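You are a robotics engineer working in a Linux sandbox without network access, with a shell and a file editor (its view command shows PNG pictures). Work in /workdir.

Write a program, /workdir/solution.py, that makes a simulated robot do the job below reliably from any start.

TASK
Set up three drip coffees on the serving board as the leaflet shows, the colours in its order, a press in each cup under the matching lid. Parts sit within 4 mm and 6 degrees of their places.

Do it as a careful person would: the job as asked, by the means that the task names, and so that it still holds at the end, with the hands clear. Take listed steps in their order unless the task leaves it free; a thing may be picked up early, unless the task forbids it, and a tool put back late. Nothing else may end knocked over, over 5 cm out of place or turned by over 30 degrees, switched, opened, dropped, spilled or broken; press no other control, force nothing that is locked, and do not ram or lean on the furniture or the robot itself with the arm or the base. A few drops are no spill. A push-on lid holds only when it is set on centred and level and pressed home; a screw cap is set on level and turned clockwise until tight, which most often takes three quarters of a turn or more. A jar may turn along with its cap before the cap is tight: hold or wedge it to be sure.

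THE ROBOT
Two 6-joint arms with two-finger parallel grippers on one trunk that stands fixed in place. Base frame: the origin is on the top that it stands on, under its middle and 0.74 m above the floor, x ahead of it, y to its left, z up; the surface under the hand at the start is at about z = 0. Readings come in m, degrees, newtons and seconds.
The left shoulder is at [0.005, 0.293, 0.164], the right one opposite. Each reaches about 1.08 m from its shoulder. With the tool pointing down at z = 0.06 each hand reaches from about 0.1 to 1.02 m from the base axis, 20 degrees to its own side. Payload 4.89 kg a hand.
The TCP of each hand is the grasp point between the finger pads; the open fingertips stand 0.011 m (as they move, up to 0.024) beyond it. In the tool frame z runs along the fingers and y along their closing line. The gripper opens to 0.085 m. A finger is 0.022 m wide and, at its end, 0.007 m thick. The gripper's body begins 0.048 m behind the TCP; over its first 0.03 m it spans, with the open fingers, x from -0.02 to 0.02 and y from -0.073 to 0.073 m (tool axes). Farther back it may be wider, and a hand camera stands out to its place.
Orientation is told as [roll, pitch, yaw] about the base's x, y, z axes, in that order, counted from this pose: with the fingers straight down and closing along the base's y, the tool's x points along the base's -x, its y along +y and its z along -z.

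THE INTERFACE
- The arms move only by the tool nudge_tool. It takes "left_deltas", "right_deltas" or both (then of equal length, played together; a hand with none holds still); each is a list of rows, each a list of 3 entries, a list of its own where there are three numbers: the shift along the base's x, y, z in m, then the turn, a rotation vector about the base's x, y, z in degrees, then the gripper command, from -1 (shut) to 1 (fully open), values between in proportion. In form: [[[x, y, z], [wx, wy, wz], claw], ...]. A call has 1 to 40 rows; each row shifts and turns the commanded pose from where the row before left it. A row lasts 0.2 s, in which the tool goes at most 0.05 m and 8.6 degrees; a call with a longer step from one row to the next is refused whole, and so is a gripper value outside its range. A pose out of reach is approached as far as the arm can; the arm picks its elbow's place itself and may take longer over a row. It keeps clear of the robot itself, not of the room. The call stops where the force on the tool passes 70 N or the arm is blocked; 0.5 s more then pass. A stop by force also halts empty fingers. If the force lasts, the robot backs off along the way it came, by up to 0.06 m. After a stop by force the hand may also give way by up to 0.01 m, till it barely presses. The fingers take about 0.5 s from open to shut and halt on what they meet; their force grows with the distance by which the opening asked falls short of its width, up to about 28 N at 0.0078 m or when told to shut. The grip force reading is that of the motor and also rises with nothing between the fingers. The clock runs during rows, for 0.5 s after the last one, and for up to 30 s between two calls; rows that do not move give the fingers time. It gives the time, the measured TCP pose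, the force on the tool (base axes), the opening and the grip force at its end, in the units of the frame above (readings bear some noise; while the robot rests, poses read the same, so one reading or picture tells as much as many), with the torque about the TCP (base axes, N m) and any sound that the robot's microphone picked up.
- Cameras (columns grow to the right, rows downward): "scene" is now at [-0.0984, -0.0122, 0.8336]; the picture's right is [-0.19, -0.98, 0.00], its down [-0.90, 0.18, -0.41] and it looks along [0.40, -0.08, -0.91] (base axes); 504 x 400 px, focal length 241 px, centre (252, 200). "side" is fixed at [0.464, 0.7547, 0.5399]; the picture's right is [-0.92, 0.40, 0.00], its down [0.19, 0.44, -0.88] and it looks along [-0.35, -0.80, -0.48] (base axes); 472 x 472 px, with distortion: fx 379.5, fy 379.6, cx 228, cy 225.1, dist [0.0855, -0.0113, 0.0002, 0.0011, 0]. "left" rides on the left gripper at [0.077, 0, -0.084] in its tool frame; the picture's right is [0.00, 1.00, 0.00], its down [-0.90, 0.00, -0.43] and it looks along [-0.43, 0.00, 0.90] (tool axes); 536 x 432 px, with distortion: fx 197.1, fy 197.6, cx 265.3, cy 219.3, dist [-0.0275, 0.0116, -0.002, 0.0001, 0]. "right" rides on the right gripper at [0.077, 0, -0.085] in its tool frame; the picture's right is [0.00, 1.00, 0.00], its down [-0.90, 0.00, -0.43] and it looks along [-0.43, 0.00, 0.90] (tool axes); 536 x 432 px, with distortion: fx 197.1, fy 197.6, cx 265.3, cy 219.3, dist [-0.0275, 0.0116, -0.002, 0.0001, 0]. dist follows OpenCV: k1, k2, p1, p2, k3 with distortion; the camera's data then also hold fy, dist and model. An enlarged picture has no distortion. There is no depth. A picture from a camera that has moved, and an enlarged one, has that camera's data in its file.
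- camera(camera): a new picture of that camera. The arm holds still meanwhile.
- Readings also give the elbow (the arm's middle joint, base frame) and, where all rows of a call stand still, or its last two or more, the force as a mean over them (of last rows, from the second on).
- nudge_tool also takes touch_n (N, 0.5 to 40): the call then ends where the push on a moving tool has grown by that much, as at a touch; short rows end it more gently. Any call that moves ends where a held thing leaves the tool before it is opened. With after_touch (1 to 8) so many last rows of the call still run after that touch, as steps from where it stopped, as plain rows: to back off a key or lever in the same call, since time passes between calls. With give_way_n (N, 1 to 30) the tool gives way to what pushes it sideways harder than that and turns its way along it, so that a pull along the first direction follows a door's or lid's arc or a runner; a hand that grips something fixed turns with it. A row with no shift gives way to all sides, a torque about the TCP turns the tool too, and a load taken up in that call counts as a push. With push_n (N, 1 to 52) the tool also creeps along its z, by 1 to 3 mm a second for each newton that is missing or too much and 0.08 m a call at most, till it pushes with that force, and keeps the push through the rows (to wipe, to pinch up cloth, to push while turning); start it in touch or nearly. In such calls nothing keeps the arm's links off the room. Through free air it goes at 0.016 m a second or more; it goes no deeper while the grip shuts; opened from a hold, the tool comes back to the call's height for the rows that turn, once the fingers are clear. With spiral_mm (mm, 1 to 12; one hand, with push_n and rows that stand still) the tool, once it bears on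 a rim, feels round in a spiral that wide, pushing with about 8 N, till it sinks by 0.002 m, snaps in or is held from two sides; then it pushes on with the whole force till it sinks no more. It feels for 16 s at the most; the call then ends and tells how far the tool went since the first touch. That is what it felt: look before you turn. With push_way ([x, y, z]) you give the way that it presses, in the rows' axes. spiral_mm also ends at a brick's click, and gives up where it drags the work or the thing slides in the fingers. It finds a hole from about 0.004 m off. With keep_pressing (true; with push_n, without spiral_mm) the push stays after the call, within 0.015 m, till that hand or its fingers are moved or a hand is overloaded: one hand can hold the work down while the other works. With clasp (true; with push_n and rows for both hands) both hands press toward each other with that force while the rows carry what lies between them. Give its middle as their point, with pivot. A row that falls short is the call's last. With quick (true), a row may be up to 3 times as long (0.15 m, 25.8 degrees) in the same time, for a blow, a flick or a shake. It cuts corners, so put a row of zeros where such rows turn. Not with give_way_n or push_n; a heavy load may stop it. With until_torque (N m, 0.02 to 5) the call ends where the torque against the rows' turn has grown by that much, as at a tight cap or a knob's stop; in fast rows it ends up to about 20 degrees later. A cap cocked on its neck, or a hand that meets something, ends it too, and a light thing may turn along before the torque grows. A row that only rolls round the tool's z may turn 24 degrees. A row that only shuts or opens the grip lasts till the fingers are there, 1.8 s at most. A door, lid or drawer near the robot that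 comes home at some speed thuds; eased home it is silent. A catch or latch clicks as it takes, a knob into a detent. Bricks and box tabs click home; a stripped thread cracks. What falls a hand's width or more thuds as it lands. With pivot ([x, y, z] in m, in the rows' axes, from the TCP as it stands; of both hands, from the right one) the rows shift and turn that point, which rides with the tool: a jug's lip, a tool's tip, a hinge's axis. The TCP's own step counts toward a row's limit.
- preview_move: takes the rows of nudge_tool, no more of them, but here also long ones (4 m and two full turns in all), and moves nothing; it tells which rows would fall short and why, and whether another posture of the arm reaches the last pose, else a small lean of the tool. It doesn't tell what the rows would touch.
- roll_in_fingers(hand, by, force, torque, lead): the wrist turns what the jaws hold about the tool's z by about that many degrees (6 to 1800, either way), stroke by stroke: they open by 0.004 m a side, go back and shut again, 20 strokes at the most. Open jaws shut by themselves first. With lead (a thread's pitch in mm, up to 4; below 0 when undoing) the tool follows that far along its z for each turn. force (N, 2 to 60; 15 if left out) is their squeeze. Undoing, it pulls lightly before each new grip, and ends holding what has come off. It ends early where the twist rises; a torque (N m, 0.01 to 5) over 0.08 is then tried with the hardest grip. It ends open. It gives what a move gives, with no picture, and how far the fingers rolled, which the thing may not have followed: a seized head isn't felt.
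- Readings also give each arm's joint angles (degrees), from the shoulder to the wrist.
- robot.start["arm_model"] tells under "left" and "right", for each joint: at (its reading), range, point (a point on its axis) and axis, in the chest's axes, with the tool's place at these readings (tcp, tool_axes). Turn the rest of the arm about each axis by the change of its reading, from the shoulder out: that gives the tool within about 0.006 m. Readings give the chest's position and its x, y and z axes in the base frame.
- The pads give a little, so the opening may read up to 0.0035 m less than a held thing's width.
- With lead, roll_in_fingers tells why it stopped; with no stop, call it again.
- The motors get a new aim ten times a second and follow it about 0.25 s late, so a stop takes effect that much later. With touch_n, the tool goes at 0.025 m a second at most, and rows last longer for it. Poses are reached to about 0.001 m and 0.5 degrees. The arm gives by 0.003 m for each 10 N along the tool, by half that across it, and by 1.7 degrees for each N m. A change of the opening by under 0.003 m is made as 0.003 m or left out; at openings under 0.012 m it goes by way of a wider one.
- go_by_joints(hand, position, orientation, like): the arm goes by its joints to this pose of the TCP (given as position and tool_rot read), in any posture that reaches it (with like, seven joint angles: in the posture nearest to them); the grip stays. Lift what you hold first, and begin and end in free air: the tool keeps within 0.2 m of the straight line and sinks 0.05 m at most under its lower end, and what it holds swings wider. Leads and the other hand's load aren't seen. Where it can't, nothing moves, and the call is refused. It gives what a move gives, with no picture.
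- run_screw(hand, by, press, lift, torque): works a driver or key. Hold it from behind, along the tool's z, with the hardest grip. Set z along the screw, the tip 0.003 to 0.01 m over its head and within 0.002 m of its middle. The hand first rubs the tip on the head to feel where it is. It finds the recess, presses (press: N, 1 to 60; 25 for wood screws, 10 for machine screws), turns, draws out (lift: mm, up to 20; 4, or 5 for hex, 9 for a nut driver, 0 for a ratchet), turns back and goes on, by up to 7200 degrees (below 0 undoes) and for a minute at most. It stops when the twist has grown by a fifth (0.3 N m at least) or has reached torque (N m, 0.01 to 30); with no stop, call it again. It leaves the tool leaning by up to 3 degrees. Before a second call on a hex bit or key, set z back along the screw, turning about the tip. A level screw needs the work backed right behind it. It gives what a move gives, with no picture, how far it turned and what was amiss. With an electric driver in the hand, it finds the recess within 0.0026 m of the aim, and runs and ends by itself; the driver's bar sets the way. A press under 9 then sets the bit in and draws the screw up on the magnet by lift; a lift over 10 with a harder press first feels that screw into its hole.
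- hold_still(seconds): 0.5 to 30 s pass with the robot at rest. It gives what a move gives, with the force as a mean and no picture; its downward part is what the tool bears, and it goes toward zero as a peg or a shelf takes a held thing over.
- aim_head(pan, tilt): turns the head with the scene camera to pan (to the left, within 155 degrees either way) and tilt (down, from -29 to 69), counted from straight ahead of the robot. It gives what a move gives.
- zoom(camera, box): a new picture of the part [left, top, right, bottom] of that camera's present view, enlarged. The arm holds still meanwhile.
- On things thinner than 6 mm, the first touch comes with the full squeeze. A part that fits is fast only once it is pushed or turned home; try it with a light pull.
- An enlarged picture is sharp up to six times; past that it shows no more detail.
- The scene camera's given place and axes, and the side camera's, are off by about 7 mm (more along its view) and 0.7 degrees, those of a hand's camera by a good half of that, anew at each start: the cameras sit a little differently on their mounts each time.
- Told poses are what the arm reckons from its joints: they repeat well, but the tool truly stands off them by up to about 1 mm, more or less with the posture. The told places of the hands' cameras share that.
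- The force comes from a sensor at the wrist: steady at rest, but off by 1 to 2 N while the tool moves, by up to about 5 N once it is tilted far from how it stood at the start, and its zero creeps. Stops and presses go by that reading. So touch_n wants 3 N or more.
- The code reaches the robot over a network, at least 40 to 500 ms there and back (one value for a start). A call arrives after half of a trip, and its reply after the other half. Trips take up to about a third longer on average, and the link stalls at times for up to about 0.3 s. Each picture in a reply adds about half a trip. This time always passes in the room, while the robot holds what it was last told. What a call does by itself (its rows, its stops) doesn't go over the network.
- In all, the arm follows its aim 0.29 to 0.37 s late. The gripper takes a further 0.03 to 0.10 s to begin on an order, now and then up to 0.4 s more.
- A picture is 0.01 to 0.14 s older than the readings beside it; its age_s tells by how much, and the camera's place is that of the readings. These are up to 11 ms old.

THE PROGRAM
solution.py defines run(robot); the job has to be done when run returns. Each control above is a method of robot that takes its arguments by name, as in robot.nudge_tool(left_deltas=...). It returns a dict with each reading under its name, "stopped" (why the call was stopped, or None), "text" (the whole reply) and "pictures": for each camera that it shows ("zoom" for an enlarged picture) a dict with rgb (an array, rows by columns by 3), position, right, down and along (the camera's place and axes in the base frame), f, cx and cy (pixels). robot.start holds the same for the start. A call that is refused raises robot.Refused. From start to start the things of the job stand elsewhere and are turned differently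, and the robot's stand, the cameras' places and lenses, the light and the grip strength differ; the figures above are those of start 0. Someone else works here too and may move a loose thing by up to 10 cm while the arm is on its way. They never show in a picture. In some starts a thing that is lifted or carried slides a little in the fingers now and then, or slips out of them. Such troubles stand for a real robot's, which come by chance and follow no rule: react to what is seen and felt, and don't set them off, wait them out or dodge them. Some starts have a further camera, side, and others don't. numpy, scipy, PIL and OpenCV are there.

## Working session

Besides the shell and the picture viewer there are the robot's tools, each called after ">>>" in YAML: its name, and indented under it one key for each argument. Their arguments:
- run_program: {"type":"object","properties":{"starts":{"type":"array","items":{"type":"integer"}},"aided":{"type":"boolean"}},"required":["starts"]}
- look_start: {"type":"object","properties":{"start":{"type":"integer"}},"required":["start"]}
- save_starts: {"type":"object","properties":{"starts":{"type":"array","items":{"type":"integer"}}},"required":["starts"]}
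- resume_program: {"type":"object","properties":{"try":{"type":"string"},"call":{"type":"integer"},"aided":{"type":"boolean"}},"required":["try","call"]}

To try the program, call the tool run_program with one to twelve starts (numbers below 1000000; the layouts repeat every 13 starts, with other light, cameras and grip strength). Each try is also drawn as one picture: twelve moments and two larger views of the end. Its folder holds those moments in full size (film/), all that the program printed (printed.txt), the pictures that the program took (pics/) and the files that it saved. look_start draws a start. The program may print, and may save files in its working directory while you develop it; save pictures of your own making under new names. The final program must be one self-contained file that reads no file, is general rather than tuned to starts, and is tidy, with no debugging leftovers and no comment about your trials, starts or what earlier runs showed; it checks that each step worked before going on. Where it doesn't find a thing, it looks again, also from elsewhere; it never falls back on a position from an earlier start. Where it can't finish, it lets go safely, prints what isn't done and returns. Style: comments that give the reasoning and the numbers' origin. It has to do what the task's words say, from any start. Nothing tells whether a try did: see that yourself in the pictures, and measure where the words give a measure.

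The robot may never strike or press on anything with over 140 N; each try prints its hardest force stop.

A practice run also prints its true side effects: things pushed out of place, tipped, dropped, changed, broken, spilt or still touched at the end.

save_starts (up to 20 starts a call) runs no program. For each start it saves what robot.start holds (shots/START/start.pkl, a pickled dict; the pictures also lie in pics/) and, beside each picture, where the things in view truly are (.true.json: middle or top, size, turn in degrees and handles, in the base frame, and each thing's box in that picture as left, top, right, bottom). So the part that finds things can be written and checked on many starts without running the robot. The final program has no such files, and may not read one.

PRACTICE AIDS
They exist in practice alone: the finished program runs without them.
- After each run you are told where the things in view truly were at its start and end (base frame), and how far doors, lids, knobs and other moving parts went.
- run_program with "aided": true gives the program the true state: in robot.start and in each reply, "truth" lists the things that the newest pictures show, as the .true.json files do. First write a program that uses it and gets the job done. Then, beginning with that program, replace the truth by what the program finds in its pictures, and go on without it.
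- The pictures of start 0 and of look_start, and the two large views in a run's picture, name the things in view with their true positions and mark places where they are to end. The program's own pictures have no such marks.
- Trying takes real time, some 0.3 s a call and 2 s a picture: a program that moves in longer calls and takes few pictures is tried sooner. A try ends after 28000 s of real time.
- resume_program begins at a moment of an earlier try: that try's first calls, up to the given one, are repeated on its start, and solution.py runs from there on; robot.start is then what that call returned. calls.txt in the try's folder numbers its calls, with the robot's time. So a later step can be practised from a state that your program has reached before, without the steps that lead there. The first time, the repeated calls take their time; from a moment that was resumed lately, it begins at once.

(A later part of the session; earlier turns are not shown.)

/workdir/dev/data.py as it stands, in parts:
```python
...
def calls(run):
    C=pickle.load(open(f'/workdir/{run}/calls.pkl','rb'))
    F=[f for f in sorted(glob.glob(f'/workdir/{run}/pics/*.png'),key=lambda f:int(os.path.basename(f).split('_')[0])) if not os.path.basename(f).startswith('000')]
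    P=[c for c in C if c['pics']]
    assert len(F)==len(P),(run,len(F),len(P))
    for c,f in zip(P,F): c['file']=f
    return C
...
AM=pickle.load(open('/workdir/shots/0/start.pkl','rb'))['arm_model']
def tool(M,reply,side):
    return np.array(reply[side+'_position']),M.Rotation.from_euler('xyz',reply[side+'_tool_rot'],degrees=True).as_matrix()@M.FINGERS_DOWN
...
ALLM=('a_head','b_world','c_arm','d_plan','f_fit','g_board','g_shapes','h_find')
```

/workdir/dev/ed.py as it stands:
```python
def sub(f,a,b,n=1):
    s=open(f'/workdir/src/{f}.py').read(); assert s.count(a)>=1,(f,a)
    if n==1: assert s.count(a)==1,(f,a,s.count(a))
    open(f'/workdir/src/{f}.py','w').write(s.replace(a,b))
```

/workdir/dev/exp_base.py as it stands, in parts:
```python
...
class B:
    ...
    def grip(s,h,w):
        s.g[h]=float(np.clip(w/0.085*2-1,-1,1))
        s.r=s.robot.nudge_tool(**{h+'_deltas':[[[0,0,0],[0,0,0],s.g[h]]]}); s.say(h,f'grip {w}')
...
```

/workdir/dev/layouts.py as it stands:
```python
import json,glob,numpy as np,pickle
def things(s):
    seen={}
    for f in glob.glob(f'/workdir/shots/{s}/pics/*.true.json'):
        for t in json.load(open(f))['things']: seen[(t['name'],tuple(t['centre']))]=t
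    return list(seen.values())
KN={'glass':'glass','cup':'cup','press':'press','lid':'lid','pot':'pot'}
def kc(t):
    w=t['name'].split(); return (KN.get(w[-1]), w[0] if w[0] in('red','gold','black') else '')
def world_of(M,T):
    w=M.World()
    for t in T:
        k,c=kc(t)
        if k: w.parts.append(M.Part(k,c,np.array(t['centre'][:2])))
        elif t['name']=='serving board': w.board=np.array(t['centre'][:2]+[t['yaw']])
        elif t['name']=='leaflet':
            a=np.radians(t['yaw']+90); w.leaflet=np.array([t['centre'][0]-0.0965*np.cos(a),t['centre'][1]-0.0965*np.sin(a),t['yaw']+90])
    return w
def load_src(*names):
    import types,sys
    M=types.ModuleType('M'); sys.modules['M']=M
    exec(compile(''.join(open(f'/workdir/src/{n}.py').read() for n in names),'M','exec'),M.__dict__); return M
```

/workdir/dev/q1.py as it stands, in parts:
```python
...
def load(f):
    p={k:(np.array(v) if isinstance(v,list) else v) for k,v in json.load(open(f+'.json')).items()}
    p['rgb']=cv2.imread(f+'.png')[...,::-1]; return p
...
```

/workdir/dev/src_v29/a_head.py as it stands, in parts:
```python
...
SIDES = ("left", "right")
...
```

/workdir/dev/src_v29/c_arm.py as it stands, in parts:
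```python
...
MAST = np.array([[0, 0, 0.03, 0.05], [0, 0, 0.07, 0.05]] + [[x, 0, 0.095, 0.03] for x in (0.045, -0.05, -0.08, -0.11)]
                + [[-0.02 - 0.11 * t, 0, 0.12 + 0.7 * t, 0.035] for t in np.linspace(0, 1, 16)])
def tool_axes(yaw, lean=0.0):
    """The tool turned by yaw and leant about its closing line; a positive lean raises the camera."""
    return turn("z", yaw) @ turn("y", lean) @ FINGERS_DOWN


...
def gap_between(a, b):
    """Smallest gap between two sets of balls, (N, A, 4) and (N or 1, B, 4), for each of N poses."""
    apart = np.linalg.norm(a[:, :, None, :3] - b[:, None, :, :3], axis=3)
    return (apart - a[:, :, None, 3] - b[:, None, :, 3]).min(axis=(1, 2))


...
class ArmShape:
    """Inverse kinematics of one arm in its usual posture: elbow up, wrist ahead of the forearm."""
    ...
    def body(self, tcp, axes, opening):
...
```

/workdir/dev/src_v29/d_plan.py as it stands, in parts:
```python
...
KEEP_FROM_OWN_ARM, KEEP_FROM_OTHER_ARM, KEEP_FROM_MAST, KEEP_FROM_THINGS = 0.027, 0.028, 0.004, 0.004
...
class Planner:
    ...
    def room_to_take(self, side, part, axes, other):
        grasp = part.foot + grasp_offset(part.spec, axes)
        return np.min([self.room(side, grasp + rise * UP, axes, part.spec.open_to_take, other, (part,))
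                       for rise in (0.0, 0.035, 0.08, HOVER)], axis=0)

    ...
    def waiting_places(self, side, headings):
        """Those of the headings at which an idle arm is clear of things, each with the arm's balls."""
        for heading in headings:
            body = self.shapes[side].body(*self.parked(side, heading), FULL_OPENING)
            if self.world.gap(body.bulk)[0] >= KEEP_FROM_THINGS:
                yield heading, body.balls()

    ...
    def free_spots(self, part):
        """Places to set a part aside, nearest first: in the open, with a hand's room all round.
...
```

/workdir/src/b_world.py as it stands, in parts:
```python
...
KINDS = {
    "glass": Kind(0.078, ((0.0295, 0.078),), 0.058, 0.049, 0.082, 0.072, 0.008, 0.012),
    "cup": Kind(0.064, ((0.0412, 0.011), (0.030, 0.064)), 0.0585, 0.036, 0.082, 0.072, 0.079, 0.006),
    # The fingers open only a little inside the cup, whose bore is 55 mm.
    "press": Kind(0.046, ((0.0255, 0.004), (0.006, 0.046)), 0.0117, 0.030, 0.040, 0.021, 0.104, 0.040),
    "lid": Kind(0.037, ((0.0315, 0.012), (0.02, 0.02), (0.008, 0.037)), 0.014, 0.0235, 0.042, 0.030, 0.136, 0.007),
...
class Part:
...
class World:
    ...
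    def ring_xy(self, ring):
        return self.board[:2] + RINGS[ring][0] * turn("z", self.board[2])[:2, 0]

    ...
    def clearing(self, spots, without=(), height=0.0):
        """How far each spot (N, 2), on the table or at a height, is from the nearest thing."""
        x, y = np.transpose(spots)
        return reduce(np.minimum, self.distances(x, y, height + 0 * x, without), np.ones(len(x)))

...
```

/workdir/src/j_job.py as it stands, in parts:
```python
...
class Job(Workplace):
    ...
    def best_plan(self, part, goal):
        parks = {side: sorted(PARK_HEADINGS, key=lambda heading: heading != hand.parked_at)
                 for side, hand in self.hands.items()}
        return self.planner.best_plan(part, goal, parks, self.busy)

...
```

```bash
cd /workdir/dev; sed -n 130,142p ../runs/035_start5/log.txt | cut -c1-220; python - <<'E'
from data import *
np.set_printoptions(precision=3,suppress=True,linewidth=200)
M=load_src(*ALLM)
C=calls('runs/035_start5')
for c in C:
    r=c['reply']
    if c['name']=='nudge_tool' and (286<=c['n']<=297 or 54<=c['n']<=62 or 136<=c['n']<=143 or 250<=c['n']<=257):
        side='left' if 'left_deltas' in c['args'] else 'right'; rows=c['args'][side+'_deltas']
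        t,a=tool(M,r,side); b=M.ArmShape(side,AM[side]).body(t[None],a[None],r[side+'_grip_width'])
        low=lambda B:round(float((B[0,:,2]-B[0,:,3]).min()),3)
        print(c['n'],c['tag'][:4],side,len(rows),np.sum([x[0] for x in rows],0),r[side+'_position'],r[side+'_tool_rot'],r[side+'_contact_force'],r[side+'_grip_width'],'low hand',low(b.hand),'grip',low(b.grip),(r['stopped'] or '')[:60])
E
```

```text
[271]   note ['gold cup', 'black cup', 'glass', 'glass'] missing {} extra {}
[272]   note ['gold cup', 'red cup'] missing {} extra {}
[273]   note ['gold cup', 'red cup', 'glass', 'black cup', 'glass'] missing {} extra {}
[273] SURVEYED ['gold', 'black', 'red'] [  0.2395   0.0865 271.1732] [0.5588 0.0658 4.3506] [('press', [0.17, -0.346]), ('press', [0.242, -0.225]), ('glass', [0.048, 0.168]), ('gold lid', [0.372, -0.08]), ('glass', [0.24
[278]   note ['pot', 'gold lid'] missing {} extra {}
[280]   fit gold lid sup 0.81 shift [0.2 0.8] true-me [0.8 1.4 0.5] tilt 0
[287]   take True 0.0137
[292]   !! nudge_tool stopped in row 1 (right hand): the force on the tool passed its limit at 272 N (the readings are from after the stop); the commanded pose is now the measured one
[293]   !! nudge_tool stopped in row 2 (right hand): the force on the tool passed its limit at 127 N (the readings are from after the stop); the commanded pose is now the measured one
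[293] SETBACK the right hand was stopped: stopped in row 2 (right hand): the force on the tool passed its limit at 127 N (the readings are from after the stop); the commanded pose is now the measured one
[294]   !! preview_move right hand would fall short: row 1, 2, 3, 4, 5 (row 1: joint 5 at its end (1 is at the shoulder); short by 0.01 m and 0.0 degrees; another posture of the arm reaches the last pose)
[295]   !! preview_move right hand would fall short: row 1, 2, 3, 4, 5 (row 1: joint 5 at its end (1 is at the shoulder); short by 0.01 m and 0.0 degrees; another posture of the arm reaches the last pose)
[296]   !! preview_move right hand would fall short: row 1, 2, 3, 4, 5 (row 1: joint 5 at its end (1 is at the shoulder); short by 0.012 m and 0.0 degrees; another posture of the arm reaches the last pose)
54 ('lower', 'grasp', 'take', '_topple') left 5 [ 0.     0.    -0.021] [0.3536, -0.1848, 0.0486] [-0.1, -40.0, -59.7] [1.7, -0.5, 0.7] 0.042 low hand 0.026 grip 0.026 
55 ('set_opening', 'grasp', 'take', '_topple') left 1 [0. 0. 0.] [0.3535, -0.1848, 0.0487] [0.0, -40.0, -59.8] [1.9, -0.6, 1.2] 0.0137 low hand 0.024 grip 0.024 
56 ('follow', 'go', 'take', '_topple') left 6 [0.   0.   0.03] [0.3536, -0.1848, 0.0781] [0.0, -40.0, -59.8] [1.3, -0.8, 0.9] 0.0137 low hand 0.054 grip 0.054 
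58 ('follow', 'try_travel', '_topple', '_run') left 28 [-0.013 -0.175  0.171] [0.3405, -0.3604, 0.2503] [-0.3, 75.0, 39.8] [1.4, -0.7, 1.8] 0.0137 low hand 0.209 grip 0.209 
59 ('follow', 'go', '_topple', '_run') left 7 [ 0.    0.   -0.16] [0.3399, -0.3605, 0.0902] [-0.3, 74.9, 39.7] [1.0, -1.0, 2.7] 0.0137 low hand 0.049 grip 0.049 
60 ('lower', '_topple', '_run', 'run') left 7 [ 0.     0.    -0.034] [0.3397, -0.3604, 0.0556] [-0.3, 74.9, 39.8] [1.3, -0.7, 2.9] 0.0137 low hand 0.014 grip 0.014 
61 ('set_opening', '_topple', '_run', 'run') left 1 [0. 0. 0.] [0.3398, -0.3602, 0.0555] [-0.3, 74.9, 39.7] [1.3, -0.9, 2.9] 0.0851 low hand 0.014 grip 0.014 
62 ('follow', 'go', '_topple', '_run') left 7 [0.   0.   0.15] [0.3402, -0.36, 0.2053] [-0.4, 74.9, 39.6] [1.1, -0.9, 2.3] 0.0851 low hand 0.164 grip 0.164 
136 ('set_opening', 'grasp', 'take', 'carry_out') right 1 [0. 0. 0.] [0.3388, -0.3351, 0.0313] [0.1, -0.9, 22.1] [-0.5, 0.5, 1.2] 0.0627 low hand 0.012 grip 0.012 
137 ('follow', 'go', 'take', 'carry_out') right 6 [0.   0.   0.03] [0.3384, -0.3349, 0.0612] [0.1, -0.9, 22.1] [-0.2, 0.2, 0.6] 0.0627 low hand 0.042 grip 0.042 
139 ('follow', 'try_travel', 'travel', 'stand_up') right 17 [0.007 0.056 0.133] [0.3456, -0.2784, 0.1932] [-0.9, 69.0, 9.3] [-0.3, 4.1, -0.4] 0.0627 low hand 0.161 grip 0.161 
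140 ('follow', 'go', 'stand_up', 'carry_out') right 6 [ 0.     0.    -0.124] [0.3458, -0.2785, 0.0691] [-0.9, 68.9, 9.3] [0.0, 4.4, 0.2] 0.0627 low hand 0.037 grip 0.037 
141 ('lower', 'stand_up', 'carry_out', '_run') right 7 [ 0.    0.   -0.02] [0.346, -0.2787, 0.0492] [-0.9, 69.0, 9.3] [-0.2, 4.1, -0.1] 0.0627 low hand 0.017 grip 0.017 
142 ('set_opening', 'release', 'stand_up', 'carry_out') right 1 [0. 0. 0.] [0.346, -0.2787, 0.0491] [-0.9, 68.9, 9.3] [-0.6, 3.8, 0.1] 0.0792 low hand 0.017 grip 0.017 
143 ('follow', 'go', 'release', 'stand_up') right 8 [0.    0.    0.096] [0.3455, -0.2788, 0.1451] [-0.9, 68.9, 9.3] [0.3, 4.4, -0.7] 0.0792 low hand 0.113 grip 0.113 
250 ('set_opening', 'grasp', 'take', 'carry_out') right 1 [0. 0. 0.] [0.3112, -0.355, 0.0332] [-0.1, 52.0, -12.3] [0.6, 3.7, 2.2] 0.0608 low hand 0.014 grip 0.014 
251 ('follow', 'go', 'take', 'carry_out') right 6 [0.   0.   0.03] [0.311, -0.3549, 0.063] [0.0, 52.0, -12.3] [-0.2, 3.7, 1.2] 0.0608 low hand 0.044 grip 0.044 
253 ('follow', 'try_travel', 'travel', 'stand_up') right 22 [ 0.068 -0.041  0.131] [0.379, -0.3958, 0.1946] [0.2, -37.8, -70.2] [-0.9, -0.7, -2.3] 0.0608 low hand 0.174 grip 0.174 
254 ('follow', 'go', 'stand_up', 'carry_out') right 6 [ 0.     0.    -0.124] [0.3787, -0.3965, 0.0698] [0.0, -38.2, -70.0] [-1.0, -1.3, -1.3] 0.0608 low hand 0.049 grip 0.049 
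255 ('lower', 'stand_up', 'carry_out', '_run') right 7 [ 0.    0.   -0.02] [0.3786, -0.3968, 0.0499] [-0.1, -38.2, -70.0] [-0.9, -0.7, -1.9] 0.0608 low hand 0.029 grip 0.029 
256 ('set_opening', 'release', 'stand_up', 'carry_out') right 1 [0. 0. 0.] [0.3786, -0.3968, 0.0498] [-0.1, -38.2, -70.0] [-0.8, -0.9, -1.9] 0.0795 low hand 0.034 grip 0.034 
257 ('follow', 'go', 'release', 'stand_up') right 8 [0.    0.    0.096] [0.3785, -0.3966, 0.1452] [0.0, -38.2, -70.0] [-1.5, -0.5, -2.1] 0.0795 low hand 0.129 grip 0.129 
286 ('set_opening', 'grasp', 'take', '_topple') right 1 [0. 0. 0.] [0.3529, -0.0811, 0.0485] [0.0, -39.7, 29.6] [-1.4, -1.5, 0.3] 0.0137 low hand 0.024 grip 0.024 
287 ('follow', 'go', 'take', '_topple') right 6 [0.   0.   0.03] [0.3532, -0.0803, 0.0784] [0.0, -39.7, 29.7] [-0.6, -0.9, -0.3] 0.0137 low hand 0.054 grip 0.054 
289 ('follow', 'try_travel', '_topple', '_run') right 28 [ 0.106 -0.08   0.171] [0.4599, -0.1604, 0.2504] [-0.3, 75.0, 129.7] [-2.7, -2.4, -4.3] 0.0137 low hand 0.209 grip 0.209 
290 ('follow', 'go', '_topple', '_run') right 7 [ 0.    0.   -0.16] [0.4595, -0.1597, 0.0905] [-0.5, 74.9, 129.5] [-2.1, -3.0, -4.1] 0.0137 low hand 0.049 grip 0.049 
291 ('lower', '_topple', '_run', 'run') right 7 [ 0.     0.    -0.034] [0.4598, -0.1599, 0.0558] [-0.6, 75.0, 129.4] [-2.0, -2.1, -4.7] 0.0137 low hand 0.014 grip 0.014 
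292 ('set_opening', '_topple', '_run', 'run') right 1 [0. 0. 0.] [0.4732, -0.1712, 0.0361] [-50.1, 70.4, 81.5] [50.2, -13.7, 5.5] 0.0571 low hand -0.008 grip -0.008 stopped in row 1 (right hand): the force on the tool passed 
293 ('follow', 'go', '_topple', '_run') right 7 [0.   0.   0.15] [0.4839, -0.1749, 0.0318] [-53.8, 64.2, 76.6] [15.7, -19.1, -30.9] 0.0608 low hand -0.007 grip -0.007 stopped in row 2 (right hand): the force on the tool passed 
```

```bash
cd /workdir/dev; python - <<'E'
from data import *
np.set_printoptions(precision=3,suppress=True,linewidth=200)
C=calls('runs/035_start5')
for c in C:
    r=c['reply']
    if c['name']=='nudge_tool' and (287<=c['n']<=300 or 58<=c['n']<=62 or 139<=c['n']<=142 or 173<=c['n']<=178):
        side='left' if 'left_deltas' in c['args'] else 'right'
        print(c['n'],c['tag'][:2],side,r['time_s'],r[side+'_joint angles'],r[side+'_elbow'],r[side+'_wrist_torque'])
print([c for c in C if c['n']==292][0]['args'])
print([c for c in C if c['n']==291][0]['reply']['text'][:900])
print([c for c in C if c['n']==292][0]['reply']['text'][:1200])
print(AM['right']['range'])
E
```

```text
58 ('follow', 'try_travel') left 118.1 [44.0, 44.9, 0.0, 62.3, 86.3, 16.1, 68.2] [0.2709, 0.207, 0.4649] [0.17, -0.08, -0.19]
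59 ('follow', 'go') left 120.4 [44.0, 55.1, 0.0, 68.7, 102.9, 16.2, 68.2] [0.306, 0.1729, 0.4072] [0.26, -0.2, -0.2]
60 ('lower', '_topple') left 122.7 [44.0, 58.0, 0.0, 68.8, 105.9, 16.2, 68.2] [0.3141, 0.164, 0.389] [0.27, -0.21, -0.2]
61 ('set_opening', '_topple') left 124.2 [44.0, 58.0, 0.0, 68.8, 105.9, 16.2, 68.2] [0.3141, 0.164, 0.389] [0.26, -0.2, -0.21]
62 ('follow', 'go') left 126.5 [44.0, 47.2, 0.0, 65.1, 91.3, 16.2, 68.1] [0.2789, 0.199, 0.4531] [0.23, -0.12, -0.22]
139 ('follow', 'try_travel') right 279.2 [5.3, 19.8, 0.0, 99.3, 50.2, 94.6, -1.4] [0.2029, -0.4, 0.5638] [-0.16, 0.04, 0.43]
140 ('follow', 'go') right 281.3 [5.3, 30.2, 0.0, 105.7, 67.1, 94.6, -1.5] [0.272, -0.393, 0.5308] [-0.15, -0.03, 0.5]
141 ('lower', 'stand_up') right 283.6 [5.3, 32.3, 0.0, 106.2, 69.6, 94.6, -1.5] [0.2859, -0.3921, 0.5228] [-0.16, 0.01, 0.45]
142 ('set_opening', 'release') right 284.9 [5.3, 32.3, 0.0, 106.2, 69.7, 94.6, -1.5] [0.2859, -0.3921, 0.5228] [-0.15, -0.02, 0.41]
174 ('follow', 'try_travel') right 341.7 [-13.1, 15.2, 0.0, 99.6, 39.9, 92.9, -0.8] [0.1698, -0.438, 0.5741] [-0.12, 0.02, 0.56]
175 ('follow', 'go') right 344.0 [-13.1, 28.3, 0.0, 109.2, 62.6, 92.9, -0.8] [0.258, -0.459, 0.5379] [-0.12, -0.01, 0.57]
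176 ('lower', '_topple') right 346.3 [-13.1, 32.1, 0.0, 110.0, 67.2, 92.9, -0.8] [0.2809, -0.464, 0.524] [-0.1, -0.08, 0.52]
177 ('set_opening', '_topple') right 347.8 [-13.1, 32.1, 0.0, 110.0, 67.2, 92.9, -0.8] [0.2809, -0.464, 0.524] [-0.09, -0.07, 0.5]
178 ('follow', 'go') right 350.1 [-13.1, 18.0, 0.0, 103.2, 46.4, 92.9, -0.8] [0.1887, -0.443, 0.5681] [-0.09, 0.1, 0.52]
287 ('follow', 'go') right 562.4 [33.1, 12.8, 0.0, 151.6, 204.1, 92.2, 2.6] [0.1351, -0.3629, 0.578] [0.12, -0.11, 0.09]
289 ('follow', 'try_travel') right 569.4 [45.0, 10.8, 0.0, 116.5, 109.5, 164.2, -71.4] [0.1122, -0.359, 0.5811] [-0.37, -0.39, 0.51]
290 ('follow', 'go') right 571.7 [45.0, 29.9, 0.0, 122.8, 134.7, 164.2, -71.2] [0.2048, -0.2652, 0.5319] [-0.32, -0.35, 0.51]
291 ('lower', '_topple') right 574.0 [45.0, 35.0, 0.0, 122.8, 139.8, 164.2, -71.3] [0.2269, -0.2429, 0.512] [-0.42, -0.39, 0.42]
292 ('set_opening', '_topple') right 576.0 [43.3, 43.6, 0.0, 124.9, 168.6, 167.5, -74.8] [0.268, -0.2141, 0.472] [2.87, -1.4, 0.1]
293 ('follow', 'go') right 577.4 [41.8, 44.1, 0.0, 124.4, 173.5, 165.0, -73.9] [0.2761, -0.2181, 0.4691] [3.0, -5.4, 2.3]
{'right_deltas': [[[0.0, 0.0, 0.0], [0.0, 0.0, 0.0], 1.0]]}
time_s: 574.0
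left_position: [0.0261, 0.746, 0.3598]
left_tool_rot: [0.1, 0.1, 120.3]
left_contact_force: [0.1, 0.4, 0.2]
left_wrist_torque: [-0.02, -0.02, 0.03]
left_grip_width: 0.0851
left_finger_force: 0.1
left_joint angles: [-120.0, -26.2, 0.0, 107.9, 81.6, 90.1, 0.3]
left_elbow: [0.16, 0.2608, 0.545]
right_position: [0.4598, -0.1599, 0.0558]
right_tool_rot: [-0.6, 75.0, 129.4]
right_contact_force: [-2.0, -2.1, -4.7]
right_wrist_torque: [-0.42, -0.39, 0.42]
right_grip_width: 0.0137
right_finger_force: 39.5
right_joint angles: [45.0, 35.0, 0.0, 122.8, 139.8, 164.2, -71.3]
right_elbow: [0.2269, -0.2429, 0.512]
right joints allow a turn about the tool's z of: [110.0, 0.0]
chest position: [-0.0002, -0.0001, 0.164]
chest axes: [[1.0, 0.0, 0.0], [0.0, 1.0, 0.0], [0.0, 0.0, 1.0]]
head pan, tilt: [11.9, 58.0]
time_s: 576.0
left_position: [0.0258, 0.7461, 0.3596]
left_tool_rot: [0.1, 0.2, 120.3]
left_contact_force: [-0.2, 0.6, -0.3]
left_mean force: [-0.12, 0.74, -0.16]
left_wrist_torque: [-0.03, -0.06, 0.03]
left_grip_width: 0.0851
left_finger_force: 0.0
left_joint angles: [-120.0, -26.2, 0.0, 107.9, 81.6, 90.1, 0.3]
left_elbow: [0.16, 0.2608, 0.545]
right_position: [0.4732, -0.1712, 0.0361]
right_tool_rot: [-50.1, 70.4, 81.5]
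right_contact_force: [50.2, -13.7, 5.5]
right_mean force: [-0.54, -5.74, -11.03]
right_wrist_torque: [2.87, -1.4, 0.1]
right_grip_width: 0.0571
right_finger_force: 0.0
right_joint angles: [43.3, 43.6, 0.0, 124.9, 168.6, 167.5, -74.8]
right_elbow: [0.268, -0.2141, 0.472]
right joints allow a turn about the tool's z of: [110.0, -100.0]
chest position: [-0.0003, -0.0001, 0.164]
chest axes: [[1.0, 0.0, 0.0006], [0.0, 1.0, -0.0003], [-0.0006, 0.0003, 1.0]]
head pan, tilt: [11.9, 58.0]
stops so far: 1, the hardest at 272 N
stopped in row 1 (right hand): the force on the tool passed its limit at 272 N (the readings are from after the stop); the commanded pose is now the measured one
[[-170.0, 170.0], [-95.0, 112.0], [0.0, 0.0], [2.0, 164.0], [-66.0, 273.0], [-170.0, 170.0], [-175.0, 175.0]]
```

```bash
cd /workdir/dev; cat > t_own.py <<'E'
from data import *
np.set_printoptions(precision=3,suppress=True,linewidth=200)
M=load_src(*ALLM)
def gaps(side,r,w=None):
    t,a=tool(M,r,side); b=M.ArmShape(side,AM[side]).body(t[None],a[None],w or r[side+'_grip_width'])
    return round(float(M.gap_between(b.grip,b.middle)[0]),3),round(float(M.gap_between(b.hand,b.root)[0]),3)
C=calls('runs/035_start5')
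for c in C:
    if c['n'] in(60,61,141,142,176,177,250,255,286,289,290,291):
        side='left' if 'left_deltas' in c['args'] else 'right'; r=c['reply']
        print(c['n'],r[side+'_joint angles'],gaps(side,r),gaps(side,r,0.085))
J=[];G=[]
for run in sorted(glob.glob('/workdir/runs/0[23]*')):
    if not os.path.exists(run+'/calls.pkl') or '035_' in run: continue
    for c in pickle.load(open(run+'/calls.pkl','rb')):
        if c['name']=='nudge_tool':
            side='left' if 'left_deltas' in c['args'] else 'right'; r=c['reply']
            J.append(r[side+'_joint angles']); G.append(gaps(side,r))
print(len(J)); print(np.percentile(J,[0,1,50,99,100],axis=0)); print(np.percentile(G,[0,0.1,1,5,50],axis=0))
E
OMP_NUM_THREADS=1 python t_own.py
```

```text
60 [44.0, 58.0, 0.0, 68.8, 105.9, 16.2, 68.2] (0.141, 0.274) (0.141, 0.274)
61 [44.0, 58.0, 0.0, 68.8, 105.9, 16.2, 68.2] (0.141, 0.274) (0.141, 0.274)
141 [5.3, 32.3, 0.0, 106.2, 69.6, 94.6, -1.5] (0.092, 0.215) (0.092, 0.22)
142 [5.3, 32.3, 0.0, 106.2, 69.7, 94.6, -1.5] (0.092, 0.218) (0.092, 0.22)
176 [-13.1, 32.1, 0.0, 110.0, 67.2, 92.9, -0.8] (0.093, 0.182) (0.093, 0.183)
177 [-13.1, 32.1, 0.0, 110.0, 67.2, 92.9, -0.8] (0.093, 0.184) (0.093, 0.184)
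250 [-14.6, 16.0, 0.0, 126.5, 90.6, 91.9, -1.4] (0.094, 0.15) (0.094, 0.152)
255 [6.2, 5.8, 0.0, 152.9, 169.1, 126.9, 72.7] (0.061, 0.062) (0.061, 0.062)
286 [32.9, 21.2, 0.0, 152.2, 213.1, 92.1, 2.5] (0.094, 0.075) (0.094, 0.075)
289 [45.0, 10.8, 0.0, 116.5, 109.5, 164.2, -71.4] (0.016, 0.232) (0.013, 0.232)
290 [45.0, 29.9, 0.0, 122.8, 134.7, 164.2, -71.2] (0.017, 0.212) (0.014, 0.212)
291 [45.0, 35.0, 0.0, 122.8, 139.8, 164.2, -71.3] (0.017, 0.212) (0.014, 0.212)
7429
[[-150.4    -58.7      0.      20.4     33.3     32.6   -157.   ]
 [-120.4    -38.8      0.      45.428   68.428   48.2    -90.6  ]
 [  30.9     -5.5      0.     116.7    111.3     90.       0.   ]
 [  80.1     57.672    0.     154.2    151.672  121.8    142.8  ]
 [  83.2     70.1      0.     156.9    230.1    145.     164.   ]]
[[0.006 0.026]
 [0.01  0.032]
 [0.056 0.042]
 [0.076 0.051]
 [0.096 0.231]]
```

```bash
cd /workdir/dev; cat > t_own2.py <<'E'
from data import *
np.set_printoptions(precision=3,suppress=True,linewidth=200)
M=load_src(*ALLM)
def gaps(side,r,w=None):
    t,a=tool(M,r,side); b=M.ArmShape(side,AM[side]).body(t[None],a[None],w or r[side+'_grip_width'])
    return round(float(M.gap_between(b.grip,b.middle)[0]),3),round(float(M.gap_between(b.hand,b.root)[0]),3)
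for run in sorted(glob.glob('/workdir/runs/0[123]*')):
    if not os.path.exists(run+'/calls.pkl'): continue
    last={}
    for c in pickle.load(open(run+'/calls.pkl','rb')):
        if c['name']=='nudge_tool' and len(c['args'].keys()&{'left_deltas','right_deltas'})==1:
            side='left' if 'left_deltas' in c['args'] else 'right'; r=c['reply']
            g=gaps(side,r); rows=c['args'][side+'_deltas']
            tag=c['tag'] if isinstance(c['tag'],tuple) else ()
            if g[0]<0.035 and run>'/workdir/runs/02': print(run[14:],c['n'],tag[:4],r[side+'_joint angles'],r[side+'_tool_rot'],g)
            if side in last and 'set_opening' in tag[:1]:
                d=np.linalg.norm(np.array(r[side+'_position'])-last[side])
                if d>0.003: print('  MOVED on opening',run[14:],c['n'],tag[:4],round(d,4),g,r[side+'_joint angles'])
            last[side]=np.array(r[side+'_position'])
E
OMP_NUM_THREADS=1 python t_own2.py | cut -c1-230
```

```text
023_start10 147 ('follow', 'try_travel', '<genexpr>', '_run') [-6.3, 2.2, 0.0, 127.3, 111.7, 142.9, -68.0] [0.2, 54.9, -70.4] (0.013, 0.194)
023_start10 167 ('follow', 'try_travel', '<genexpr>', '_run') [-11.6, -1.8, 0.0, 126.9, 90.8, 136.2, -46.7] [0.1, 55.2, 50.2] (0.007, 0.182)
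023_start3 165 ('follow', 'try_travel', '<genexpr>', '_run') [-17.5, 3.9, 0.0, 118.5, 78.4, 126.8, -31.9] [0.0, 54.8, 29.7] (0.03, 0.19)
023_start3 177 ('follow', 'try_travel', '<genexpr>', '_run') [22.9, 5.0, 0.0, 118.9, 86.0, 133.5, -41.5] [-0.1, 55.0, 79.9] (0.013, 0.221)
023_start7 157 ('follow', 'try_travel', '<genexpr>', '_run') [10.3, 2.4, 0.0, 143.1, 170.9, 140.4, -121.9] [-0.3, 54.9, -120.2] (0.029, 0.119)
023_start7 158 ('follow', 'try_travel', '<genexpr>', '_run') [10.3, 2.4, 0.0, 143.1, 171.0, 140.4, -121.9] [-0.2, 54.9, -120.1] (0.029, 0.119)
025_start10 384 ('follow', 'try_travel', 'travel', 'take') [6.3, -5.4, 0.0, 129.8, 99.4, 137.1, -57.6] [0.0, 51.9, 74.9] (0.01, 0.185)
025_start10 386 ('follow', 'go', 'take', 'carry_out') [7.3, -0.5, 0.0, 136.7, 110.3, 136.7, -56.3] [-0.1, 51.9, 74.9] (0.01, 0.152)
025_start10 388 ('follow', 'go', 'take', 'carry_out') [7.3, -0.5, 0.0, 136.7, 110.3, 136.7, -56.3] [-0.1, 51.9, 74.9] (0.01, 0.152)
025_start10 389 ('settle', 'take', 'carry_out', '_run') [7.4, -0.3, 0.0, 136.5, 110.2, 136.7, -56.2] [0.0, 51.9, 74.9] (0.01, 0.153)
025_start10 390 ('lower', 'take', 'carry_out', '_run') [7.4, 12.8, 0.0, 140.7, 127.5, 136.7, -56.1] [0.0, 51.9, 74.9] (0.01, 0.13)
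025_start10 391 ('set_opening', 'take', 'carry_out', '_run') [7.4, 12.7, 0.0, 140.7, 127.5, 136.7, -56.1] [-0.1, 51.9, 74.9] (0.01, 0.13)
025_start10 392 ('follow', 'go', 'take', 'carry_out') [7.4, 7.3, 0.0, 139.5, 120.7, 136.6, -56.1] [0.0, 51.9, 74.9] (0.01, 0.137)
025_start10 543 ('follow', 'try_travel', 'travel', 'stand_up') [34.2, 20.4, 0.0, 94.8, 66.9, 127.8, -28.2] [-0.7, 58.3, 79.5] (0.03, 0.275)
025_start10 544 ('follow', 'go', 'stand_up', 'carry_out') [34.1, 29.6, 0.0, 102.3, 83.7, 127.8, -28.3] [-0.7, 58.2, 79.4] (0.03, 0.265)
025_start10 545 ('lower', 'stand_up', 'carry_out', '_run') [34.1, 31.6, 0.0, 102.9, 86.2, 127.8, -28.3] [-0.6, 58.3, 79.5] (0.03, 0.264)
025_start10 546 ('set_opening', 'release', 'stand_up', 'carry_out') [34.1, 31.6, 0.0, 102.9, 86.2, 127.8, -28.3] [-0.7, 58.2, 79.5] (0.03, 0.264)
025_start10 547 ('follow', 'go', 'release', 'stand_up') [34.1, 23.7, 0.0, 98.6, 74.0, 127.8, -28.3] [-0.6, 58.2, 79.5] (0.03, 0.27)
025_start5 642 ('follow', 'try_travel', 'travel', 'stand_up') [-9.1, 3.6, 0.0, 117.2, 81.7, 136.7, -41.6] [0.2, 57.9, -49.8] (0.006, 0.234)
025_start5 643 ('follow', 'go', 'stand_up', 'carry_out') [-9.1, 16.6, 0.0, 125.3, 102.7, 136.6, -41.6] [0.2, 57.8, -49.8] (0.006, 0.203)
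025_start5 644 ('lower', 'stand_up', 'carry_out', '_run') [-9.1, 19.3, 0.0, 126.0, 106.1, 136.6, -41.6] [0.2, 57.8, -49.8] (0.006, 0.2)
025_start5 645 ('set_opening', 'release', 'stand_up', 'carry_out') [-9.1, 19.3, 0.0, 126.0, 106.1, 136.6, -41.6] [0.2, 57.8, -49.8] (0.006, 0.2)
025_start5 646 ('follow', 'go', 'release', 'stand_up') [-9.1, 7.9, 0.0, 121.0, 89.7, 136.6, -41.6] [0.3, 57.8, -49.8] (0.006, 0.22)
027_start3 110 ('follow', 'try_travel', 'travel', 'stand_up') [32.6, -8.1, 0.0, 152.9, 181.1, 138.8, -134.2] [0.3, 58.0, -149.7] (0.034, 0.063)
027_start3 111 ('follow', 'go', 'stand_up', 'carry_out') [32.6, 30.8, 0.0, 156.7, 223.9, 138.7, -134.2] [0.4, 58.0, -149.6] (0.034, 0.048)
027_start3 112 ('lower', 'stand_up', 'carry_out', '_run') [32.6, 37.6, 0.0, 156.2, 230.1, 138.8, -134.2] [0.3, 58.0, -149.7] (0.034, 0.054)
027_start3 113 ('set_opening', 'release', 'stand_up', 'carry_out') [32.6, 37.6, 0.0, 156.2, 230.1, 138.8, -134.2] [0.3, 58.0, -149.7] (0.033, 0.054)
027_start3 114 ('follow', 'go', 'release', 'stand_up') [32.6, 5.8, 0.0, 155.8, 198.1, 138.9, -134.3] [0.3, 58.1, -149.7] (0.033, 0.047)
035_start5 289 ('follow', 'try_travel', '_topple', '_run') [45.0, 10.8, 0.0, 116.5, 109.5, 164.2, -71.4] [-0.3, 75.0, 129.7] (0.016, 0.232)
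035_start5 290 ('follow', 'go', '_topple', '_run') [45.0, 29.9, 0.0, 122.8, 134.7, 164.2, -71.2] [-0.5, 74.9, 129.5] (0.017, 0.212)
035_start5 291 ('lower', '_topple', '_run', 'run') [45.0, 35.0, 0.0, 122.8, 139.8, 164.2, -71.3] [-0.6, 75.0, 129.4] (0.017, 0.212)
035_start5 292 ('set_opening', '_topple', '_run', 'run') [43.3, 43.6, 0.0, 124.9, 168.6, 167.5, -74.8] [-50.1, 70.4, 81.5] (0.006, 0.208)
  MOVED on opening 035_start5 292 ('set_opening', '_topple', '_run', 'run') 0.0264 (0.006, 0.208) [43.3, 43.6, 0.0, 124.9, 168.6, 167.5, -74.8]
035_start5 293 ('follow', 'go', '_topple', '_run') [41.8, 44.1, 0.0, 124.4, 173.5, 165.0, -73.9] [-53.8, 64.2, 76.6] (0.011, 0.212)
035_start9 60 ('follow', 'try_travel', '_topple', '_run') [59.3, 35.2, 0.0, 68.1, 44.9, 131.9, -22.6] [-0.5, 67.0, -106.2] (0.013, 0.279)
035_start9 61 ('follow', 'try_travel', '_topple', '_run') [58.9, 38.7, 0.0, 65.5, 42.8, 147.7, -24.7] [0.4, 75.2, -119.5] (-0.011, 0.28)
035_start9 62 ('follow', 'go', '_topple', '_run') [58.9, 47.8, 0.0, 74.7, 61.2, 147.7, -24.7] [0.4, 75.2, -119.5] (-0.011, 0.276)
035_start9 63 ('lower', '_topple', '_run', 'run') [58.9, 50.5, 0.0, 75.4, 64.5, 147.8, -24.7] [0.3, 75.2, -119.6] (-0.011, 0.275)
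035_start9 64 ('set_opening', '_topple', '_run', 'run') [58.9, 50.5, 0.0, 75.4, 64.5, 147.7, -24.7] [0.3, 75.2, -119.5] (-0.011, 0.275)
035_start9 65 ('follow', 'go', '_topple', '_run') [58.9, 40.5, 0.0, 69.2, 48.4, 147.9, -24.9] [-0.4, 75.2, -120.4] (-0.011, 0.278)
035_start9 149 ('follow', 'try_travel', 'travel', 'stand_up') [55.2, 61.9, 0.0, 24.6, 33.6, 128.4, -25.2] [-0.1, 61.8, -100.2] (0.009, 0.271)
035_start9 150 ('follow', 'go', 'stand_up', 'carry_out') [55.1, 64.3, 0.0, 38.0, 49.5, 128.4, -25.3] [-0.2, 61.7, -100.2] (0.022, 0.278)
035_start9 151 ('lower', 'stand_up', 'carry_out', '_run') [55.1, 65.3, 0.0, 39.0, 51.5, 128.4, -25.3] [-0.2, 61.8, -100.3] (0.024, 0.278)
035_start9 152 ('set_opening', 'release', 'stand_up', 'carry_out') [55.1, 65.3, 0.0, 39.0, 51.5, 128.4, -25.3] [-0.2, 61.8, -100.3] (0.024, 0.278)
035_start9 153 ('follow', 'go', 'release', 'stand_up') [55.1, 61.9, 0.0, 31.7, 40.7, 128.4, -25.3] [-0.2, 61.7, -100.2] (0.015, 0.28)
035_start9 185 ('follow', 'try_travel', '_topple', '_run') [61.9, 38.2, 0.0, 67.2, 50.7, 153.7, -32.5] [-0.6, 75.2, -130.6] (-0.023, 0.278)
035_start9 186 ('follow', 'go', '_topple', '_run') [61.9, 47.6, 0.0, 75.9, 68.9, 153.6, -32.6] [-0.5, 75.1, -130.4] (-0.023, 0.274)
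035_start9 187 ('lower', '_topple', '_run', 'run') [61.9, 50.4, 0.0, 76.5, 72.3, 153.6, -32.6] [-0.6, 75.1, -130.5] (-0.023, 0.274)
035_start9 188 ('set_opening', '_topple', '_run', 'run') [61.9, 50.4, 0.0, 76.5, 72.3, 153.6, -32.6] [-0.5, 75.1, -130.5] (-0.023, 0.274)
035_start9 189 ('follow', 'go', '_topple', '_run') [61.9, 40.1, 0.0, 70.7, 56.2, 153.6, -32.6] [-0.6, 75.1, -130.5] (-0.023, 0.277)
```

```bash
cd /workdir/dev; cat > t_standplan.py <<'E'
from data import *
from layouts import things,world_of
from multiprocessing import Pool
import time
M=load_src(*ALLM)
def one(s):
    rng=np.random.default_rng(s); w=world_of(M,things(s%13)); kind=list(M.KINDS)[s%5]
    # the steps before this kind are done
    for k in M.KINDS:
        if k==kind: break
        for r,p in enumerate([p for p in w.parts if p.kind==k]): p.ring=r; p.xy=w.ring_xy(r); p.z=M.KINDS[k].seat_z
    part=[p for p in w.parts if p.kind==kind][0]
    while True:
        xy=rng.uniform([0.08,-0.45],[0.52,0.5])
        if w.clearing([xy],(part,))[0]>0.045 and min(np.linalg.norm(xy-b) for b in([0,0.16],[0,-0.16],[0,0]))>0.16: break
    part.xy=xy; part.lying=rng.uniform(-180,180)
    P=M.Planner(w,{k:M.ArmShape(k,AM[k]) for k in M.SIDES}); spots=P.free_spots(part)
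    for spot in spots[::max(len(spots)//6,1)]:
        plan=P.best_plan(part,M.Part(kind,part.colour,spot),{k:M.PARK_HEADINGS for k in M.SIDES},'left')
        if plan: return s,kind,xy.round(2).tolist(),round(part.lying),plan.take_lean
    return s,kind,xy.round(2).tolist(),round(part.lying),None
if __name__=='__main__':
    R=Pool(2).map(one,range(80),1); print(sum(r[-1] is not None for r in R),len(R)); print([r for r in R if r[-1] is None])
E
export OMP_NUM_THREADS=1 OPENBLAS_NUM_THREADS=1; time python t_standplan.py; python - <<'E'
from ed import sub
sub('d_plan','''                               gap_between(balls, MAST[None]) - KEEP_FROM_MAST,
''','''                               gap_between(body.grip[ok], body.middle[ok]) - KEEP_FROM_OWN_ARM,
                               gap_between(balls, MAST[None]) - KEEP_FROM_MAST,
''')
E
time python t_standplan.py
```

```text
58 80
[(1, 'cup', [0.31, 0.45], -128, None), (2, 'press', [0.34, 0.24], -112, None), (5, 'glass', [0.26, -0.41], -162, None), (12, 'press', [0.19, 0.45], -112, None), (16, 'cup', [0.46, 0.36], -164, None), (18, 'lid', [0.2, -0.37], 169, None), (19, 'pot', [0.26, 0.43], -81, None), (20, 'glass', [0.12, 0.49], 70, None), (22, 'press', [0.24, -0.26], -148, None), (23, 'lid', [0.14, -0.34], 55, None), (25, 'glass', [0.15, -0.45], -102, None), (29, 'pot', [0.14, -0.43], -38, None), (34, 'pot', [0.08, 0.38], -93, None), (35, 'glass', [0.12, -0.45], -17, None), (44, 'pot', [0.26, 0.47], -122, None), (50, 'glass', [0.22, -0.33], -140, None), (53, 'lid', [0.23, 0.44], -142, None), (58, 'lid', [0.22, 0.39], -92, None), (60, 'glass', [0.1, 0.49], 131, None), (70, 'glass', [0.22, 0.47], 87, None), (73, 'lid', [0.2, 0.49], -101, None), (76, 'cup', [0.43, 0.49], 66, None)]
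58 80
[(1, 'cup', [0.31, 0.45], -128, None), (2, 'press', [0.34, 0.24], -112, None), (5, 'glass', [0.26, -0.41], -162, None), (12, 'press', [0.19, 0.45], -112, None), (16, 'cup', [0.46, 0.36], -164, None), (18, 'lid', [0.2, -0.37], 169, None), (19, 'pot', [0.26, 0.43], -81, None), (20, 'glass', [0.12, 0.49], 70, None), (22, 'press', [0.24, -0.26], -148, None), (23, 'lid', [0.14, -0.34], 55, None), (25, 'glass', [0.15, -0.45], -102, None), (29, 'pot', [0.14, -0.43], -38, None), (34, 'pot', [0.08, 0.38], -93, None), (35, 'glass', [0.12, -0.45], -17, None), (44, 'pot', [0.26, 0.47], -122, None), (50, 'glass', [0.22, -0.33], -140, None), (53, 'lid', [0.23, 0.44], -142, None), (58, 'lid', [0.22, 0.39], -92, None), (60, 'glass', [0.1, 0.49], 131, None), (70, 'glass', [0.22, 0.47], 87, None), (73, 'lid', [0.2, 0.49], -101, None), (76, 'cup', [0.43, 0.49], 66, None)]
real	0m33.300s
user	1m1.733s
sys	0m3.151s

real	0m36.157s
user	1m7.217s
sys	0m2.969s
```

```bash
cd /workdir/dev; cat > t_standplan2.py <<'E'
from t_standplan import *
def setup(s):
    rng=np.random.default_rng(s); w=world_of(M,things(s%13)); kind=list(M.KINDS)[s%5]
    for k in M.KINDS:
        if k==kind: break
        for r,p in enumerate([p for p in w.parts if p.kind==k]): p.ring=r; p.xy=w.ring_xy(r); p.z=M.KINDS[k].seat_z
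    part=[p for p in w.parts if p.kind==kind][0]
    while True:
        xy=rng.uniform([0.08,-0.45],[0.52,0.5])
        if w.clearing([xy],(part,))[0]>0.045 and min(np.linalg.norm(xy-b) for b in([0,0.16],[0,-0.16],[0,0]))>0.16: break
    part.xy=xy; part.lying=rng.uniform(-180,180)
    return w,part,M.Planner(w,{k:M.ArmShape(k,AM[k]) for k in M.SIDES})
if __name__=='__main__':
  print(AM['left']['point'][0])
  for s in (1,2,5,12,16,18,19,20,22,23,25,29,34,35,44,50,53,58,60,70,73,76):
    w,part,P=setup(s); ok=[]
    for side,idle in (M.SIDES,M.SIDES[::-1]):
        for flip in (0,180):
            for lean in (-46,-32,-16,0,16,34,52):
                ax=M.tool_axes(np.array([part.lying+flip]),lean)
                if any(P.room_to_take(side,part,ax,o)[0]>=0 for _,o in P.waiting_places(idle,M.PARK_HEADINGS)): ok.append((side[0],flip,lean))
    print(s,part.kind,part.xy.round(2),round(part.lying),round(w.clearing([part.xy],(part,))[0],3),ok)
E
OMP_NUM_THREADS=1 python t_standplan2.py
```

```text
[0.06, 0.42, 0.0]
1 cup [0.31 0.45] -128 0.072 [('l', 180, 16)]
2 press [0.34 0.24] -112 0.047 []
5 glass [ 0.26 -0.41] -162 0.093 [('l', 0, -46), ('l', 0, -32), ('l', 180, 52), ('r', 0, -46), ('r', 0, -32), ('r', 0, -16), ('r', 180, 16), ('r', 180, 34), ('r', 180, 52)]
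12 press [0.19 0.45] -112 0.167 []
16 cup [0.46 0.36] -164 0.045 [('l', 180, 34)]
18 lid [ 0.2  -0.37] 169 0.205 [('l', 0, -32), ('l', 180, 34), ('r', 180, 52)]
19 pot [0.26 0.43] -81 0.221 [('l', 180, -46)]
20 glass [0.12 0.49] 70 0.196 []
22 press [ 0.24 -0.26] -148 0.057 [('l', 0, -32), ('l', 0, -16), ('l', 180, 16), ('l', 180, 34), ('l', 180, 52), ('r', 0, -32), ('r', 0, -16), ('r', 180, 16), ('r', 180, 34), ('r', 180, 52)]
23 lid [ 0.14 -0.34] 55 0.114 []
25 glass [ 0.15 -0.45] -102 0.081 []
29 pot [ 0.14 -0.43] -38 0.109 []
34 pot [0.08 0.38] -93 0.298 []
35 glass [ 0.12 -0.45] -17 0.161 []
44 pot [0.26 0.47] -122 0.202 [('l', 180, 34), ('l', 180, 52)]
50 glass [ 0.22 -0.33] -140 0.047 [('l', 0, -32), ('l', 0, -16), ('l', 180, 16), ('l', 180, 34), ('l', 180, 52), ('r', 0, -32), ('r', 0, -16), ('r', 180, 16), ('r', 180, 34), ('r', 180, 52)]
53 lid [0.23 0.44] -142 0.173 [('l', 180, 34), ('l', 180, 52)]
58 lid [0.22 0.39] -92 0.174 []
60 glass [0.1  0.49] 131 0.142 []
70 glass [0.22 0.47] 87 0.078 []
73 lid [0.2  0.49] -101 0.304 []
76 cup [0.43 0.49] 66 0.055 [('l', 0, -46), ('l', 0, -32), ('l', 0, -16), ('l', 180, 16), ('l', 180, 34), ('r', 0, -32)]
```

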